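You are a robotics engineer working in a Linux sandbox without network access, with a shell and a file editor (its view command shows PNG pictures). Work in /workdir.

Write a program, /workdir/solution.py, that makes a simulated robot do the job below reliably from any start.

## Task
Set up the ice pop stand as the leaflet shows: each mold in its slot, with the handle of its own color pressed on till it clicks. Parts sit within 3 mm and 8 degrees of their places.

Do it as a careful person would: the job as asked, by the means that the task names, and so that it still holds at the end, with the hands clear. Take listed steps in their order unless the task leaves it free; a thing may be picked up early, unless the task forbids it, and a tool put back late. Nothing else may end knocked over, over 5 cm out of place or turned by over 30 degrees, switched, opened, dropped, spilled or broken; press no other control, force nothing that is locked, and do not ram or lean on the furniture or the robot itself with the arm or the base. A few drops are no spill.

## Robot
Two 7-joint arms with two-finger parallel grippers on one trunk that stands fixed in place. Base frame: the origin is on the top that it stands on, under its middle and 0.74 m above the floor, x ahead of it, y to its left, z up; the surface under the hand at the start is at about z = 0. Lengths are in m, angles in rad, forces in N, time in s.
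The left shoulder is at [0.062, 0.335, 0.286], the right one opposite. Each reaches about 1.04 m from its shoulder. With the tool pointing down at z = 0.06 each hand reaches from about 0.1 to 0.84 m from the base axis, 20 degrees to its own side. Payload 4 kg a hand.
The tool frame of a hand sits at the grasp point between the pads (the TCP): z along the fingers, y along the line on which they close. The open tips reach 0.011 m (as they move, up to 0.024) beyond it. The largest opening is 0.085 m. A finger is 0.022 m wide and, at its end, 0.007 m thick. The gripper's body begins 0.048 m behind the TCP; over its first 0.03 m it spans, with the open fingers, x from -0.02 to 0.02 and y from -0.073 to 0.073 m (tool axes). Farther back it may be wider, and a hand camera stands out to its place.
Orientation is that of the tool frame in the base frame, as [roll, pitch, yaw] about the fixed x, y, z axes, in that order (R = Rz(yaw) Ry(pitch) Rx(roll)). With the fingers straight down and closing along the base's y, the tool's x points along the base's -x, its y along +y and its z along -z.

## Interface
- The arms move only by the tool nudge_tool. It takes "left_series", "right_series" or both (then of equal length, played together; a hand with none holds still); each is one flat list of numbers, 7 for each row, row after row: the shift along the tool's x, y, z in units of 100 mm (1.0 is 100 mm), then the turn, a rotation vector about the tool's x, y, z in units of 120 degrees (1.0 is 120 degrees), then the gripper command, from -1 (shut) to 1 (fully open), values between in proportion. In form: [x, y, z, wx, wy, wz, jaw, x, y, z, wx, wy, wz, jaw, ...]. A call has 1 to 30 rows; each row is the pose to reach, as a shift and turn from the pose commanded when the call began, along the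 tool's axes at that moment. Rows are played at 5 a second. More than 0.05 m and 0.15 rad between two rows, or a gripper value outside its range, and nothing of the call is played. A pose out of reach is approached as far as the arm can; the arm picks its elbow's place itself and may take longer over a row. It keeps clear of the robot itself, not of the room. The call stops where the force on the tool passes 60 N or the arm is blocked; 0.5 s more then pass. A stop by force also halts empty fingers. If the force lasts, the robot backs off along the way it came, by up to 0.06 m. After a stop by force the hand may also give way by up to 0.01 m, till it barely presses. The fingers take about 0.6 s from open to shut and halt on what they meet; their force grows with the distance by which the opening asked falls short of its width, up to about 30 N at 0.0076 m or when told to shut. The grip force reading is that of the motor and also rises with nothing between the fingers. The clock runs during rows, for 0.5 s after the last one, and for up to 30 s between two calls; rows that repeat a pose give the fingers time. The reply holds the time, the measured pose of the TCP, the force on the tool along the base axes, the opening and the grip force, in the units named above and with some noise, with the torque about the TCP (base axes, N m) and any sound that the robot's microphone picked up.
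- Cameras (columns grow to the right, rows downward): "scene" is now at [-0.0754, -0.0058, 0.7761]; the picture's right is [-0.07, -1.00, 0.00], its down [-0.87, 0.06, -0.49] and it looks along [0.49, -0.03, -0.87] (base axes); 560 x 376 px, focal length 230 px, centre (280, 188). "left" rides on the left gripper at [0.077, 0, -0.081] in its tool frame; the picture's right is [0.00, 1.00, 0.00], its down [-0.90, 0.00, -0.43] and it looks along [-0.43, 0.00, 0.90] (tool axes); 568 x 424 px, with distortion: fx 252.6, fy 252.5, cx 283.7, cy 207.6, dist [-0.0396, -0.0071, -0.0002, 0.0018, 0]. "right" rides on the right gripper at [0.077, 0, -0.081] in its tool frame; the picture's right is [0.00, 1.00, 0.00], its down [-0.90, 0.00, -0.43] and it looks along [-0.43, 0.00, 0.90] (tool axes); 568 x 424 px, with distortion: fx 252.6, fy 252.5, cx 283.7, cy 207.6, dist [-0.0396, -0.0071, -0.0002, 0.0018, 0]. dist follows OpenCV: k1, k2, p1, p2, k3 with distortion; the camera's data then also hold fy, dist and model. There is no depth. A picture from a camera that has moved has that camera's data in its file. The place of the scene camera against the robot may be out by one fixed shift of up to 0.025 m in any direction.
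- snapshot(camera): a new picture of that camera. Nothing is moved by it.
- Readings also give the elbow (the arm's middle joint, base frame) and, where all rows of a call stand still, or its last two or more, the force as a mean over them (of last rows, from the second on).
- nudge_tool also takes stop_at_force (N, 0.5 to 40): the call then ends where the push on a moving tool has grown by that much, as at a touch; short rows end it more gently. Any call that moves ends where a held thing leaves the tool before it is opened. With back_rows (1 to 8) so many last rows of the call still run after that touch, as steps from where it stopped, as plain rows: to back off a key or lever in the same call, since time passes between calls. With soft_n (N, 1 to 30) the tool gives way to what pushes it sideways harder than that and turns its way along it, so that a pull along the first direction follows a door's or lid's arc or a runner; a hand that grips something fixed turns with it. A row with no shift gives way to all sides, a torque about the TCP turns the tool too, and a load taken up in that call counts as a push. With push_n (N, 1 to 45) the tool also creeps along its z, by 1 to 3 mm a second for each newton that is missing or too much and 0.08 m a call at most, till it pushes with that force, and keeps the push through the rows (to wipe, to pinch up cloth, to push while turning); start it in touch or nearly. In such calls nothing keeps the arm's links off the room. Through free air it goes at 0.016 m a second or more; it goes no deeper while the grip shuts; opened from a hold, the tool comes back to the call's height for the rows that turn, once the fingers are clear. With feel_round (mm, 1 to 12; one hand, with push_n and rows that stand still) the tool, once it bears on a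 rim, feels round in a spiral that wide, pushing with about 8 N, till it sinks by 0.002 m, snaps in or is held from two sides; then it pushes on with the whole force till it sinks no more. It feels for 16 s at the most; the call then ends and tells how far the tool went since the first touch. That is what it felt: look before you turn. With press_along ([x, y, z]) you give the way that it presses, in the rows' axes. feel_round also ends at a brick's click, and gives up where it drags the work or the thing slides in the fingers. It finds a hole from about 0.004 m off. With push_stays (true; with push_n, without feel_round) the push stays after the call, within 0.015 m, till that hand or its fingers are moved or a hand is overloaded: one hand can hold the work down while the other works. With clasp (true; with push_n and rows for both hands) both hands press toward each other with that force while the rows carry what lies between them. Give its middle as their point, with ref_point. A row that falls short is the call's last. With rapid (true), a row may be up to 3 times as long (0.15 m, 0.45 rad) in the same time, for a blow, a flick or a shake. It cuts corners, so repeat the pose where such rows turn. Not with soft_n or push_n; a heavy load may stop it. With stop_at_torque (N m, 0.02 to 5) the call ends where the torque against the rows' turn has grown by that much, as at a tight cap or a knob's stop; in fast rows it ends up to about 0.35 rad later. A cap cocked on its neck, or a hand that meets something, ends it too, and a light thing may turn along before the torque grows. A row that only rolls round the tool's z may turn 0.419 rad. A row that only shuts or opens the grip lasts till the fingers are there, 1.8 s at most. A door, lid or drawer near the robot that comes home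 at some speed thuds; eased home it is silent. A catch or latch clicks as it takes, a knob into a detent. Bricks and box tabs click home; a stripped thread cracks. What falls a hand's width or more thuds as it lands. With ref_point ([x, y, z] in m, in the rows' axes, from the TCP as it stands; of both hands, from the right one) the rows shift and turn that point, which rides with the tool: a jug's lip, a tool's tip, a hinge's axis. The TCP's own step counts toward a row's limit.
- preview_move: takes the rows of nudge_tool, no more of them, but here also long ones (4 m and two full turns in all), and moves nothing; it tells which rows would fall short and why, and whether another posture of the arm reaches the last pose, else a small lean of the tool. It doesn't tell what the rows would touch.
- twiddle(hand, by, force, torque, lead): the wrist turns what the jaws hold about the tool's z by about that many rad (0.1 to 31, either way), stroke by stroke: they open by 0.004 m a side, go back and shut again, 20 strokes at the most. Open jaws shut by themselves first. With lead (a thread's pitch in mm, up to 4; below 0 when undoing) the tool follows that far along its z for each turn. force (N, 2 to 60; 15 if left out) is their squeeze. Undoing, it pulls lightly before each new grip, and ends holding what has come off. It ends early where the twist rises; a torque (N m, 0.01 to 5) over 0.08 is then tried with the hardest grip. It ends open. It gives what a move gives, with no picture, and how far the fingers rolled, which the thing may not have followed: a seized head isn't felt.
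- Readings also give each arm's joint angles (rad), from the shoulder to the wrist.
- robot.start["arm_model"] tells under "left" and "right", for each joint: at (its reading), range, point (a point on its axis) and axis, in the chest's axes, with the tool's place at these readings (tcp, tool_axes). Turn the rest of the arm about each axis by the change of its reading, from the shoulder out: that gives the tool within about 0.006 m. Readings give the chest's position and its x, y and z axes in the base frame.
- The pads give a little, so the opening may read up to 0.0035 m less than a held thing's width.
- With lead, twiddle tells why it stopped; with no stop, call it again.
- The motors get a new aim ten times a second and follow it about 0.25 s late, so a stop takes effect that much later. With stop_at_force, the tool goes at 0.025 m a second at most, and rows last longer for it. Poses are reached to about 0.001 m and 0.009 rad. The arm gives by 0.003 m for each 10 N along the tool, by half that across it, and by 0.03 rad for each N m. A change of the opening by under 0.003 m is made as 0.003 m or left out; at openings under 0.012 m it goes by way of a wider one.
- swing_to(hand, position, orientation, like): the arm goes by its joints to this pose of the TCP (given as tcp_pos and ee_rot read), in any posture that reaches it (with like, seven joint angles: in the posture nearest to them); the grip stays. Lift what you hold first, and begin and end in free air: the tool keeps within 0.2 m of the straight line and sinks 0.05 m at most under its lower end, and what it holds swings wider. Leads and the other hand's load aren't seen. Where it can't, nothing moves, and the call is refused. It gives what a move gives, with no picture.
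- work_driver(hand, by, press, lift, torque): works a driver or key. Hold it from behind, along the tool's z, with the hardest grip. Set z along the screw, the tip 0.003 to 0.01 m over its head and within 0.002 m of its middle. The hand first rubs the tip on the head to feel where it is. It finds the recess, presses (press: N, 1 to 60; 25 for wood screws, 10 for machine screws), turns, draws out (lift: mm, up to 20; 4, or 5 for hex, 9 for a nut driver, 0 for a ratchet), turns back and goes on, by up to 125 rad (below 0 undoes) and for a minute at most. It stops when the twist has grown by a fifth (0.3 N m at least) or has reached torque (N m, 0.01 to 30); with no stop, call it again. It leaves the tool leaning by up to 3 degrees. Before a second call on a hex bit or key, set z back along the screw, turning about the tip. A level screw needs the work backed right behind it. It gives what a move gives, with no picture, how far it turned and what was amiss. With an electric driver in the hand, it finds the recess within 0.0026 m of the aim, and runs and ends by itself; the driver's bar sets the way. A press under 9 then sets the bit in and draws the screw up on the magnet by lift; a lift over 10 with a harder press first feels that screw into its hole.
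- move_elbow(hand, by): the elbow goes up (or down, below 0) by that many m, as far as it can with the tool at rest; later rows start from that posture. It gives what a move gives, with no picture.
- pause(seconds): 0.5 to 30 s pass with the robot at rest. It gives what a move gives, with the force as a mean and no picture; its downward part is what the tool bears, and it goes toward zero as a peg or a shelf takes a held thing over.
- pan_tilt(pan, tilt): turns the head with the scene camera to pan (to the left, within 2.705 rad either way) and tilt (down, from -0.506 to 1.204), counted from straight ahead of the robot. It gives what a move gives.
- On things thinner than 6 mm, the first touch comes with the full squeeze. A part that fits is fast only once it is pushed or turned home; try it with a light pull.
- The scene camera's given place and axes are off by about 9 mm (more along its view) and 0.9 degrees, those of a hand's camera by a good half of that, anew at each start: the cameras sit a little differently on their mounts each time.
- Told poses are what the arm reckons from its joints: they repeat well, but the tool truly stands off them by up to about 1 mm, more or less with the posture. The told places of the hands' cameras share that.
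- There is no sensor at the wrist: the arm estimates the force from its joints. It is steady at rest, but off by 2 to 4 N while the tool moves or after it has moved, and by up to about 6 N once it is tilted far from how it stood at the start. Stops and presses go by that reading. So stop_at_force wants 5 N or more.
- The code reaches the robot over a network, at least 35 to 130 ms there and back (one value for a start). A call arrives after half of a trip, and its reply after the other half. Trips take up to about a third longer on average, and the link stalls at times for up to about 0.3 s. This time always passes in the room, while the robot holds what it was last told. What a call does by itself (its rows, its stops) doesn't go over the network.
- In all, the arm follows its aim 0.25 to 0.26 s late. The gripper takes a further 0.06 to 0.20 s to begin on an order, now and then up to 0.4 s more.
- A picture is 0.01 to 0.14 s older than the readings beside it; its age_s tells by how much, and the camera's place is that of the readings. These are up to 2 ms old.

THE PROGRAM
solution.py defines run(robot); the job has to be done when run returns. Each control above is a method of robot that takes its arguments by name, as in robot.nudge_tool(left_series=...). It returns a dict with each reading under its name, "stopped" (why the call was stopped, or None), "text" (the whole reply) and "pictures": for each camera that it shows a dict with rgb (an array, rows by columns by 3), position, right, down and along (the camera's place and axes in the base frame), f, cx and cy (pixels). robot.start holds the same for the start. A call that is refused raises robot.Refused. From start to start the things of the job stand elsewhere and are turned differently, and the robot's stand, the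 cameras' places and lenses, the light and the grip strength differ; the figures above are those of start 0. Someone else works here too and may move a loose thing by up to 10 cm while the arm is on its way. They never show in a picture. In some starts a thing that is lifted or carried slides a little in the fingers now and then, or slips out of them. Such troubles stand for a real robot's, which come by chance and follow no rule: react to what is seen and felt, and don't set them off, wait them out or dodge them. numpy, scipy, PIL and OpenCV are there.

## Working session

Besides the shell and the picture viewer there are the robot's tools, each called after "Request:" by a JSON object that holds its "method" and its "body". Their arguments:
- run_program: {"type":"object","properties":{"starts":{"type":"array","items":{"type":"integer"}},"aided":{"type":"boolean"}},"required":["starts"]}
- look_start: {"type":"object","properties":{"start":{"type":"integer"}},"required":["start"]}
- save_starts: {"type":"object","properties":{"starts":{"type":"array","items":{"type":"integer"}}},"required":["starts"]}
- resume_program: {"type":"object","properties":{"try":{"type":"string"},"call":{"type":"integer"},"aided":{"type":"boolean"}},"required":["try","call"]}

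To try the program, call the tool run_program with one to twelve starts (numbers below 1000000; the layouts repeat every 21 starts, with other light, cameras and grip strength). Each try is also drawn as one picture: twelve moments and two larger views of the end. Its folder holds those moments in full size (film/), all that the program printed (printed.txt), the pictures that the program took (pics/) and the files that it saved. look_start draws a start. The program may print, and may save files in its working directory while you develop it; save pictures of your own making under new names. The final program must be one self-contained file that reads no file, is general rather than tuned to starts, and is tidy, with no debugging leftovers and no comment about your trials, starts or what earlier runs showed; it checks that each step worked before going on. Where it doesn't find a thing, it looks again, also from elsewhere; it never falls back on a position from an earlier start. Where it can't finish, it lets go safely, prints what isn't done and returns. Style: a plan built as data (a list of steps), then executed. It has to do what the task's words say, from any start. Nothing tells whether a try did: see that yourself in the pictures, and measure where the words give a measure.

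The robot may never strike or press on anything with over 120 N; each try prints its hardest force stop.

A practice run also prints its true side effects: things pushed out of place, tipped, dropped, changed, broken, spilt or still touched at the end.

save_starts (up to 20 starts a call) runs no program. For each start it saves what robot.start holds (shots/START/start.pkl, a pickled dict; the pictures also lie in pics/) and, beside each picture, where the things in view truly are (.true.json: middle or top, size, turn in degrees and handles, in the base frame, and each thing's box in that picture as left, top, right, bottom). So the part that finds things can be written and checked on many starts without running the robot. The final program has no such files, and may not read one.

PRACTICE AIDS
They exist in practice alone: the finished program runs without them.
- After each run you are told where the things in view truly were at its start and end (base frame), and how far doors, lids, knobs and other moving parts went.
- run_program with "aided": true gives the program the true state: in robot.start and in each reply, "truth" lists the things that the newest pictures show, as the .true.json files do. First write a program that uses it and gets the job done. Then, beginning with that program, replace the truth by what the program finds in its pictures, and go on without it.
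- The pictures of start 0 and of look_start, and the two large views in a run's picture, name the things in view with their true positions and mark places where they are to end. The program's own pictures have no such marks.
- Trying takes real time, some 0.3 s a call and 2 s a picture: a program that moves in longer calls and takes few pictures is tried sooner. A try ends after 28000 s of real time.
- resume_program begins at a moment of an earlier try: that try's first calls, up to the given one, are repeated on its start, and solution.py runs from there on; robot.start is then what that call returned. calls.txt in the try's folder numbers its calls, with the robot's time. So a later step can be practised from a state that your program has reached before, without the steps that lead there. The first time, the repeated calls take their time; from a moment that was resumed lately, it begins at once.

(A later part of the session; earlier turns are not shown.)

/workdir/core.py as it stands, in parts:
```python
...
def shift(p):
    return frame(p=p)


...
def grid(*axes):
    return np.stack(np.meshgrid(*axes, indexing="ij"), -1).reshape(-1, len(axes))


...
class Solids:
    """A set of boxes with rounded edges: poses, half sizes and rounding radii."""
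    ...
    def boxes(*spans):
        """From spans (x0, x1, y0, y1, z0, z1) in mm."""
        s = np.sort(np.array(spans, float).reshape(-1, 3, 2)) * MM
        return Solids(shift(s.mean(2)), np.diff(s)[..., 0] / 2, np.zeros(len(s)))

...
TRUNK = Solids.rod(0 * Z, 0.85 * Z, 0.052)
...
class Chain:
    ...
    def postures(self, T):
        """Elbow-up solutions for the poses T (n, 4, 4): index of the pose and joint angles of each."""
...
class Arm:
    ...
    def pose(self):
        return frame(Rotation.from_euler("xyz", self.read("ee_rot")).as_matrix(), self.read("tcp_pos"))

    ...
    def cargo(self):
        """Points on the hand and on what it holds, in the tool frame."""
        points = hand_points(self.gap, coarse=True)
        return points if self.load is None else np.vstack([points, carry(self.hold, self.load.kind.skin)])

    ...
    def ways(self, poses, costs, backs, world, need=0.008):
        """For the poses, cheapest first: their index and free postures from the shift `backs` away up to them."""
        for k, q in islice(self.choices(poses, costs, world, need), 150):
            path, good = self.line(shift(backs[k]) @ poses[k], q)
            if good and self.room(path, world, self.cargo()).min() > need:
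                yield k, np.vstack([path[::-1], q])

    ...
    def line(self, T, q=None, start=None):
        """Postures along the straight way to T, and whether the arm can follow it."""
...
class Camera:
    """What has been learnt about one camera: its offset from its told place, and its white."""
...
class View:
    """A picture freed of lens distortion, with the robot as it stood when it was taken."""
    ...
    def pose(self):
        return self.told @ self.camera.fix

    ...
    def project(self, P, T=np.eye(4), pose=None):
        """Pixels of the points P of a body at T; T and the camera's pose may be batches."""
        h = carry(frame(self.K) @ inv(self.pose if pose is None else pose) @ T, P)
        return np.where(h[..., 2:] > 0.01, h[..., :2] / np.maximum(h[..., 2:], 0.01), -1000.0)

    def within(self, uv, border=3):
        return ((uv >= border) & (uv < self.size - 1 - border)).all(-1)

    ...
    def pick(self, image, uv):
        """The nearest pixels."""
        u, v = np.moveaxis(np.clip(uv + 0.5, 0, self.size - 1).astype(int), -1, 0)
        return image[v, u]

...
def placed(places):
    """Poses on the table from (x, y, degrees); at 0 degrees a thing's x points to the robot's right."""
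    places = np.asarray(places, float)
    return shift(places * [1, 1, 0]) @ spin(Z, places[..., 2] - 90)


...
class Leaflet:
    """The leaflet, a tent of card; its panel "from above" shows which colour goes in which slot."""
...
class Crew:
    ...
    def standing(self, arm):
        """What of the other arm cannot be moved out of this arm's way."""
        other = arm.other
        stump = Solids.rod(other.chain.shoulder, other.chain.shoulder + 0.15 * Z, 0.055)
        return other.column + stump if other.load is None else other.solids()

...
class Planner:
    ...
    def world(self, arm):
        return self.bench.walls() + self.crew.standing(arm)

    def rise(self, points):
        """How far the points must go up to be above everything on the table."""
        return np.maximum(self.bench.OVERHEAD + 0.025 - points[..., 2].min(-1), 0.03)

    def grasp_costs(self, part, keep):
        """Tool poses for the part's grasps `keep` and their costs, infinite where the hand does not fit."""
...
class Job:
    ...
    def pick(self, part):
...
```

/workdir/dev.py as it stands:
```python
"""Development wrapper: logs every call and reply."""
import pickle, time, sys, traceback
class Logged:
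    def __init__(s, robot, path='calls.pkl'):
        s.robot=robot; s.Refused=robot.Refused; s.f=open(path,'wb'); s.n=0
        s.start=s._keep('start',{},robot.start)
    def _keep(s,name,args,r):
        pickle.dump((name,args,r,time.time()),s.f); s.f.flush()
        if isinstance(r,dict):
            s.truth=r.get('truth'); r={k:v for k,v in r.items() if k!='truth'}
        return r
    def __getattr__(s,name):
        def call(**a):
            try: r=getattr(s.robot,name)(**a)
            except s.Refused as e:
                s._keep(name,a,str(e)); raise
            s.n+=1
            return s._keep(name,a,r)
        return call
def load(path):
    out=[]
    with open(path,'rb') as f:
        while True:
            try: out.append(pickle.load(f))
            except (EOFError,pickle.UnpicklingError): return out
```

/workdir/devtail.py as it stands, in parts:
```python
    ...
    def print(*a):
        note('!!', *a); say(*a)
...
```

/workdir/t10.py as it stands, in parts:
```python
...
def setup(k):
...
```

View /workdir/v/a.png

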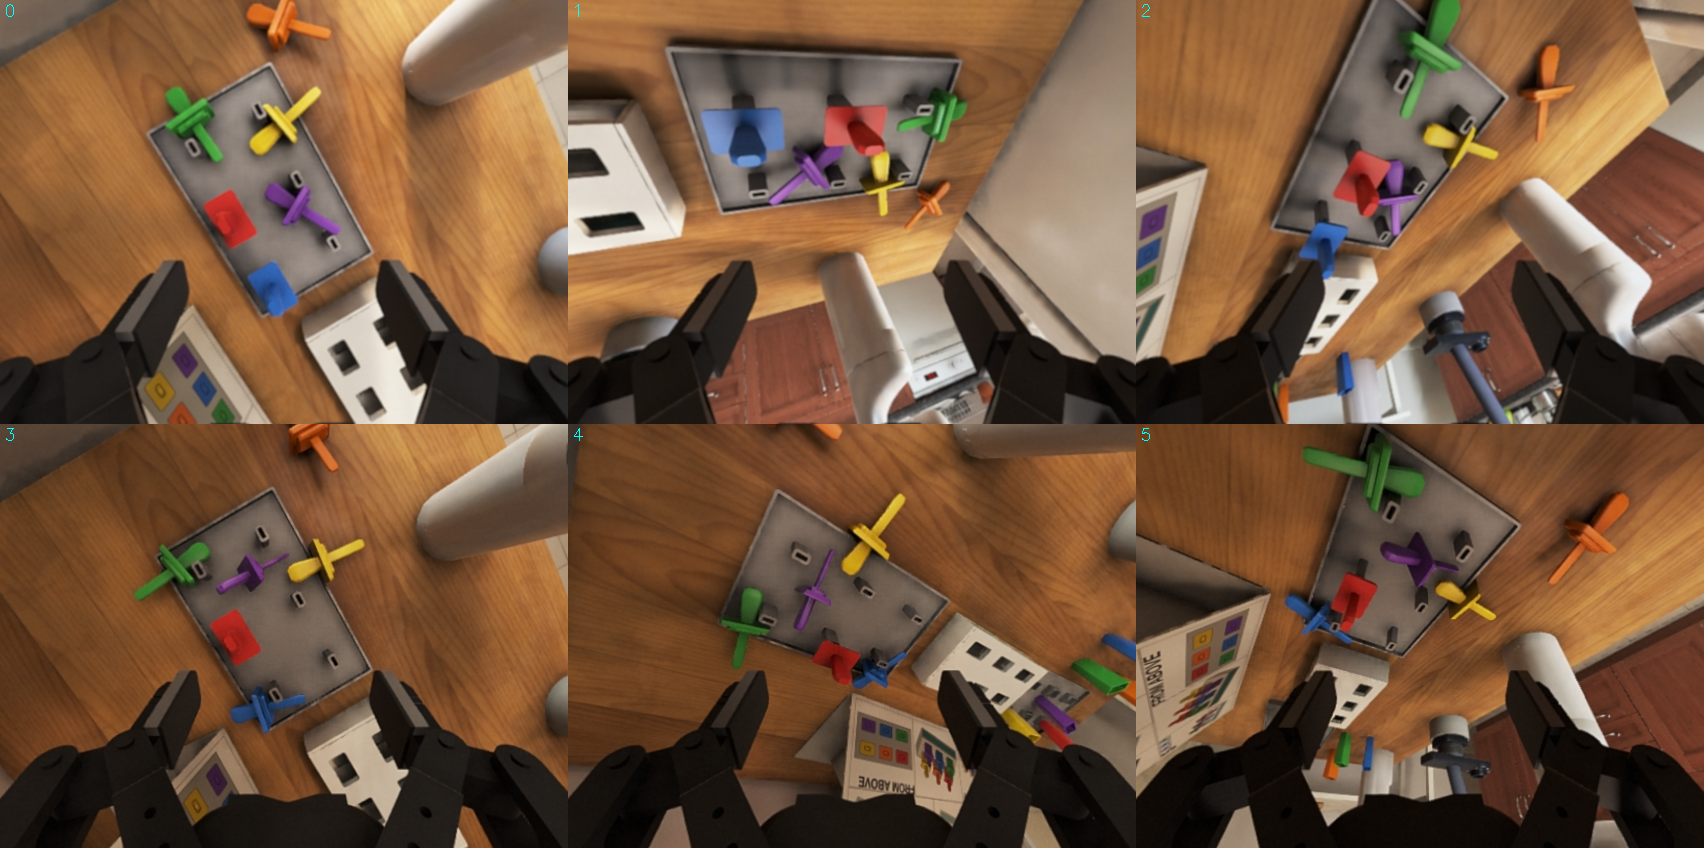

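```bash
cd /workdir && cat > t11.py <<'E'
from t10 import *
for k,name in((2,'orange handle'),(13,'orange handle')):
    job=setup(k); b=job.bench; p=[p for p in b.parts if p.name==name][0]; pl=job.planner
    keep=np.flatnonzero((p.pose@p.kind.grasps)[:,2,2]<-0.64); poses,costs=pl.grasp_costs(p,keep)
    ok=np.isfinite(costs); poses,costs=poses[ok],costs[ok]
    print(k,len(poses), job.crew.left.chain.upper, job.crew.left.chain.lower, b.table[:3,3])
    for arm in job.crew.arms:
        i,q=arm.chain.postures(poses)
        if not len(i): print(arm.name,'no ik'); continue
        room=arm.room(q,pl.world(arm),arm.cargo()); r2=arm.room(q,TRUNK,arm.cargo()); r3=arm.room(q,job.crew.standing(arm),arm.cargo())
        print(arm.name,len(i),len(set(i)),(room>.008).sum(),room.max(),r2.max(),r3.max(), np.unique(np.degrees(np.arccos(-poses[i,2,2].clip(-1,1))).round()))
        tips = poses[:, :3, 3] + 0.024 * poses[:, :3, 2]
        backs = poses[:, :3, 2] / poses[:, 2:3, 2] * pl.rise(tips[:, None])[:, None]
        n=0;m=0
        for kk,qq in zip(i[room>.008],q[room>.008]):
            path,good=arm.line(shift(backs[kk])@poses[kk],qq); n+=good; 
            if good: m+=arm.room(path,pl.world(arm),arm.cargo()).min()>.008
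        print('  line ok',n,m)
        for kk,path in islice(arm.ways(poses,costs,backs,pl.world(arm)),3):
            lift,c=pl.lift(p,poses[kk]); out,good=arm.line(shift(lift)@poses[kk],path[-1]); print('   ',lift,good,out[-1],arm.room(out,pl.world(arm),arm.cargo()).min())
E
python3 t11.py
```

```text
2 196 0.4208489423601594 0.3142911435289073 [ 0.335 -0.013  0.   ]
left 1062 84 0 -0.0067305142712934946 0.03 -0.0067305142712934946 [12. 24. 36. 48.]
  line ok 0 0
right 799 64 38 0.019789733360776267 0.03 0.03 [12. 24. 36. 48.]
  line ok 34 0
13 196 0.42079905559911907 0.3143578978350905 [ 0.335 -0.063  0.   ]
left 862 66 182 0.020433201250330907 0.03 0.020433201250330907 [24. 36. 48.]
  line ok 182 6
    [0.    0.    0.137] False [ 1.429  1.368 -1.389 -0.031  1.317  1.368  0.19 ] 0.004964085555372116
    [0.    0.    0.137] False [ 1.399  1.35  -0.933  0.023  0.859  1.365  0.17 ] 0.006697545531383811
    [0.    0.    0.137] False [ 1.425  1.367 -1.389 -0.019 -1.824 -1.366  0.183] 0.004815783221496089
right 857 72 16 0.028795320169890275 0.03 0.03 [12. 24. 36. 48.]
  line ok 8 0
```

```bash
cd /workdir && ls v | head -50; python3 - <<'E'
from dev import load
from core import *
import glob
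# rectify the leaflet from the hand view that shows it best
best=[]
for run,leaf in (('runs/010_start3',(0.576,0.07,8)),('runs/010_start4',(0.579,-0.162,8)),('runs/010_start1',(0.577,0.137,9))):
    L=load(run+'/calls.pkl'); T=placed(leaf)@Leaflet.FACE
    for i,l in enumerate(L):
        if l[0]=='snapshot':
            n,p=list(l[2]['pictures'].items())[0]
            v=View(p,Camera(n),Solids.boxes(),{})
            P=grid(np.linspace(-.2,.2,9),np.linspace(.01,.27,7),[0]); uv=v.project(P,T)
            ok=v.within(uv)&(v.pick(v.rgb.max(2),uv)>.3)
            best.append((ok.mean()**2*cv2.contourArea(cv2.convexHull(uv[ok].astype(np.float32))) if ok.sum()>3 else 0,v,T))
best.sort(key=lambda b:-b[0]); ims=[]
for s,v,T in best[:2]:
    P=grid(np.linspace(.29,-.005,590),np.linspace(-.215,.215,860),[0])[:,[1,0,2]]
    ims.append((cv2.remap(v.rgb,v.project(P,T).reshape(590,860,2).astype(np.float32),None,cv2.INTER_CUBIC).clip(0,1)*255).astype(np.uint8))
cv2.imwrite('v/a.png',np.hstack(ims)[...,::-1])
E
```

```text
a.png
b.png
fh.png
fm.png
handle.png
hands.png
jaw.png
l0.png
mold.png
r0.png
room.png
scene0.png
scene1.png
stand.png
```

View /workdir/v/a.png

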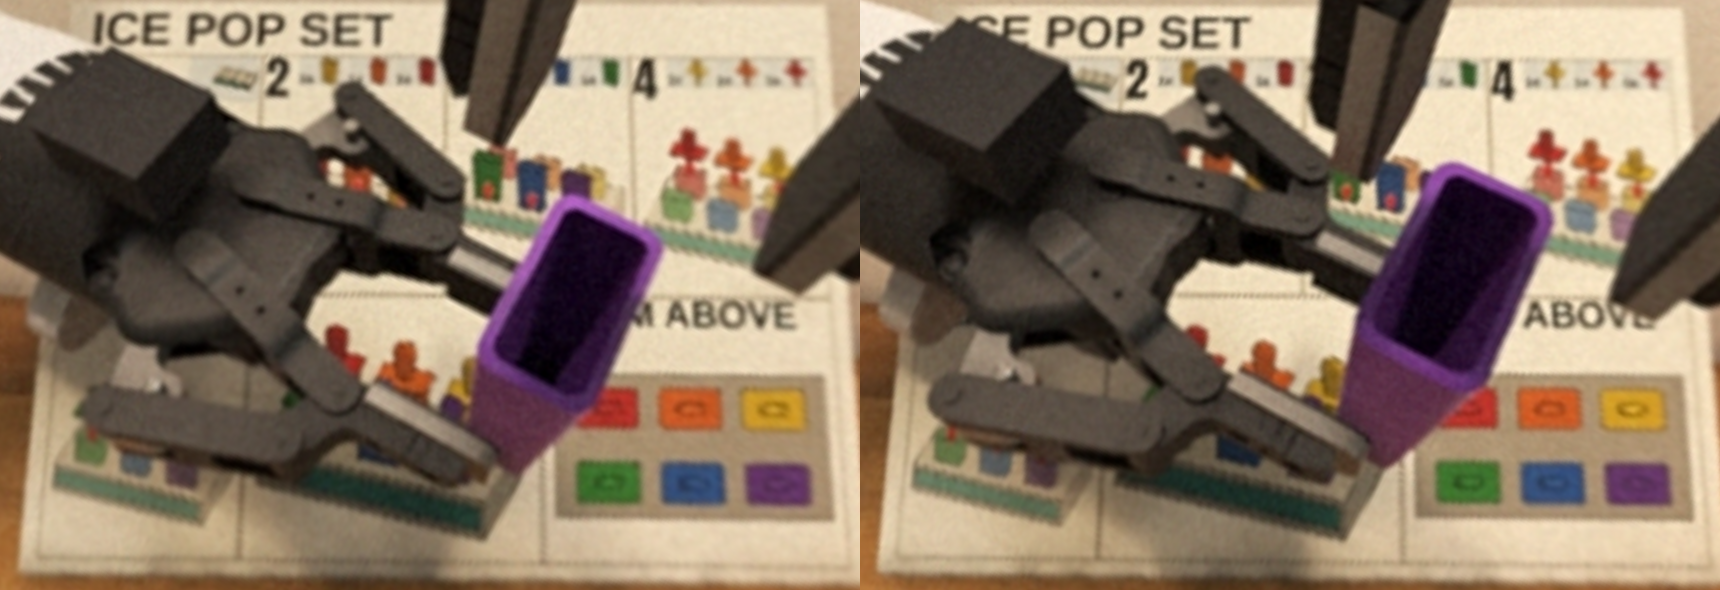

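```bash
cd /workdir && python3 - <<'E'
from dev import load
import numpy as np
for run,rng,side in (('runs/010_start3',range(117,123),'left'),('runs/010_start4',range(127,134),'left')):
    L=load(run+'/calls.pkl')
    for i in rng:
        n,a,r,t=L[i]
        print(i,n,r.get('clock'),r.get(side+'_tcp_pos'),r.get(side+'_finger_gap'),r.get(side+'_grasp_force'),r.get(side+'_ft_force'),r['stopped'],r.get('heard'),[(t['name'][-4:],t['centre']) for t in r.get('truth',[]) if (abs(t['centre'][0]-.37)<.01 and abs(t['centre'][1]-.19)<.01) or 'tray' in t['name'] and t['centre'][1]>0])
# sudden moves of things
for run in ('runs/010_start1','runs/010_start3','runs/010_start4'):
    L=load(run+'/calls.pkl'); last=None
    for i,(n,a,r,t) in enumerate(L):
        if isinstance(r,dict):
            for t in r.get('truth',[]):
                if t['name']=='ice pop stand':
                    c=np.array(t['centre'])
                    if last is not None and np.abs(c-last).max()>.0015: print(run,i,n,last,c,t['yaw'])
                    last=c
print(L[100][2]['truth'][0])
E
```

```text
117 nudge_tool 204.0 [0.372, 0.3711, 0.2193] 0.0255 32.6 [-0.5, 0.1, -1.4] None None [('tray', [0.33, 0.372, 0.007])]
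118 snapshot None None None None None None None [('tray', [0.33, 0.372, 0.007])]
119 swing_to 206.2 [0.391, 0.2512, 0.2199] 0.0 26.2 [1.0, 0.7, -1.0] stopped (left hand): the held thing left the tool; the commanded pose is now the measured one thud [('tray', [0.33, 0.372, 0.007])]
120 swing_to 209.0 [0.2847, 0.0131, 0.2187] 0.0 26.3 [0.3, -1.2, -0.2] None None [('tray', [0.33, 0.372, 0.007])]
121 snapshot None None None None None None None [('tray', [0.33, 0.372, 0.007])]
122 swing_to 210.1 [0.2845, 0.0118, 0.196] 0.0 25.3 [0.1, 0.3, 0.0] None None [('tray', [0.33, 0.372, 0.007])]
127 nudge_tool 250.2 [0.3674, 0.1891, 0.0904] 0.0353 0.0 [0.0, 0.7, -0.6] None None [('mold', [0.368, 0.191, 0.045]), ('tray', [0.326, 0.192, 0.007])]
128 nudge_tool 251.8 [0.3674, 0.1891, 0.0905] 0.0256 37.8 [0.0, 0.6, -0.3] None None [('mold', [0.368, 0.191, 0.045]), ('tray', [0.326, 0.192, 0.007])]
129 nudge_tool 253.5 [0.3674, 0.189, 0.1305] 0.0 29.9 [-0.3, 0.2, -0.7] stopped in row 6 (left hand): the held thing left the tool; the commanded pose is now the measured one None [('mold', [0.367, 0.191, 0.045]), ('tray', [0.326, 0.192, 0.007])]
130 nudge_tool 255.1 [0.3668, 0.1895, 0.2199] 0.0 29.5 [-0.1, -0.2, -1.2] None None [('mold', [0.367, 0.191, 0.045]), ('tray', [0.326, 0.192, 0.007])]
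131 snapshot None None None None None None None [('mold', [0.367, 0.191, 0.045]), ('tray', [0.326, 0.192, 0.007])]
132 swing_to 256.2 [0.3667, 0.1921, 0.1971] 0.0 29.9 [-0.6, 0.3, -1.2] None None [('mold', [0.367, 0.191, 0.045]), ('tray', [0.326, 0.192, 0.007])]
133 snapshot None None None None None None None [('mold', [0.367, 0.191, 0.045]), ('tray', [0.326, 0.192, 0.007])]
runs/010_start4 72 nudge_tool [ 0.315 -0.113  0.024] [ 0.315 -0.116  0.024] -91.0
{'name': 'ice pop mold', 'centre': [0.369, 0.279, 0.045], 'size': [0.046, 0.026, 0.082], 'yaw': -90.0, 'tilt': 0, 'foot_top_z': [0.004, 0.086]}
```

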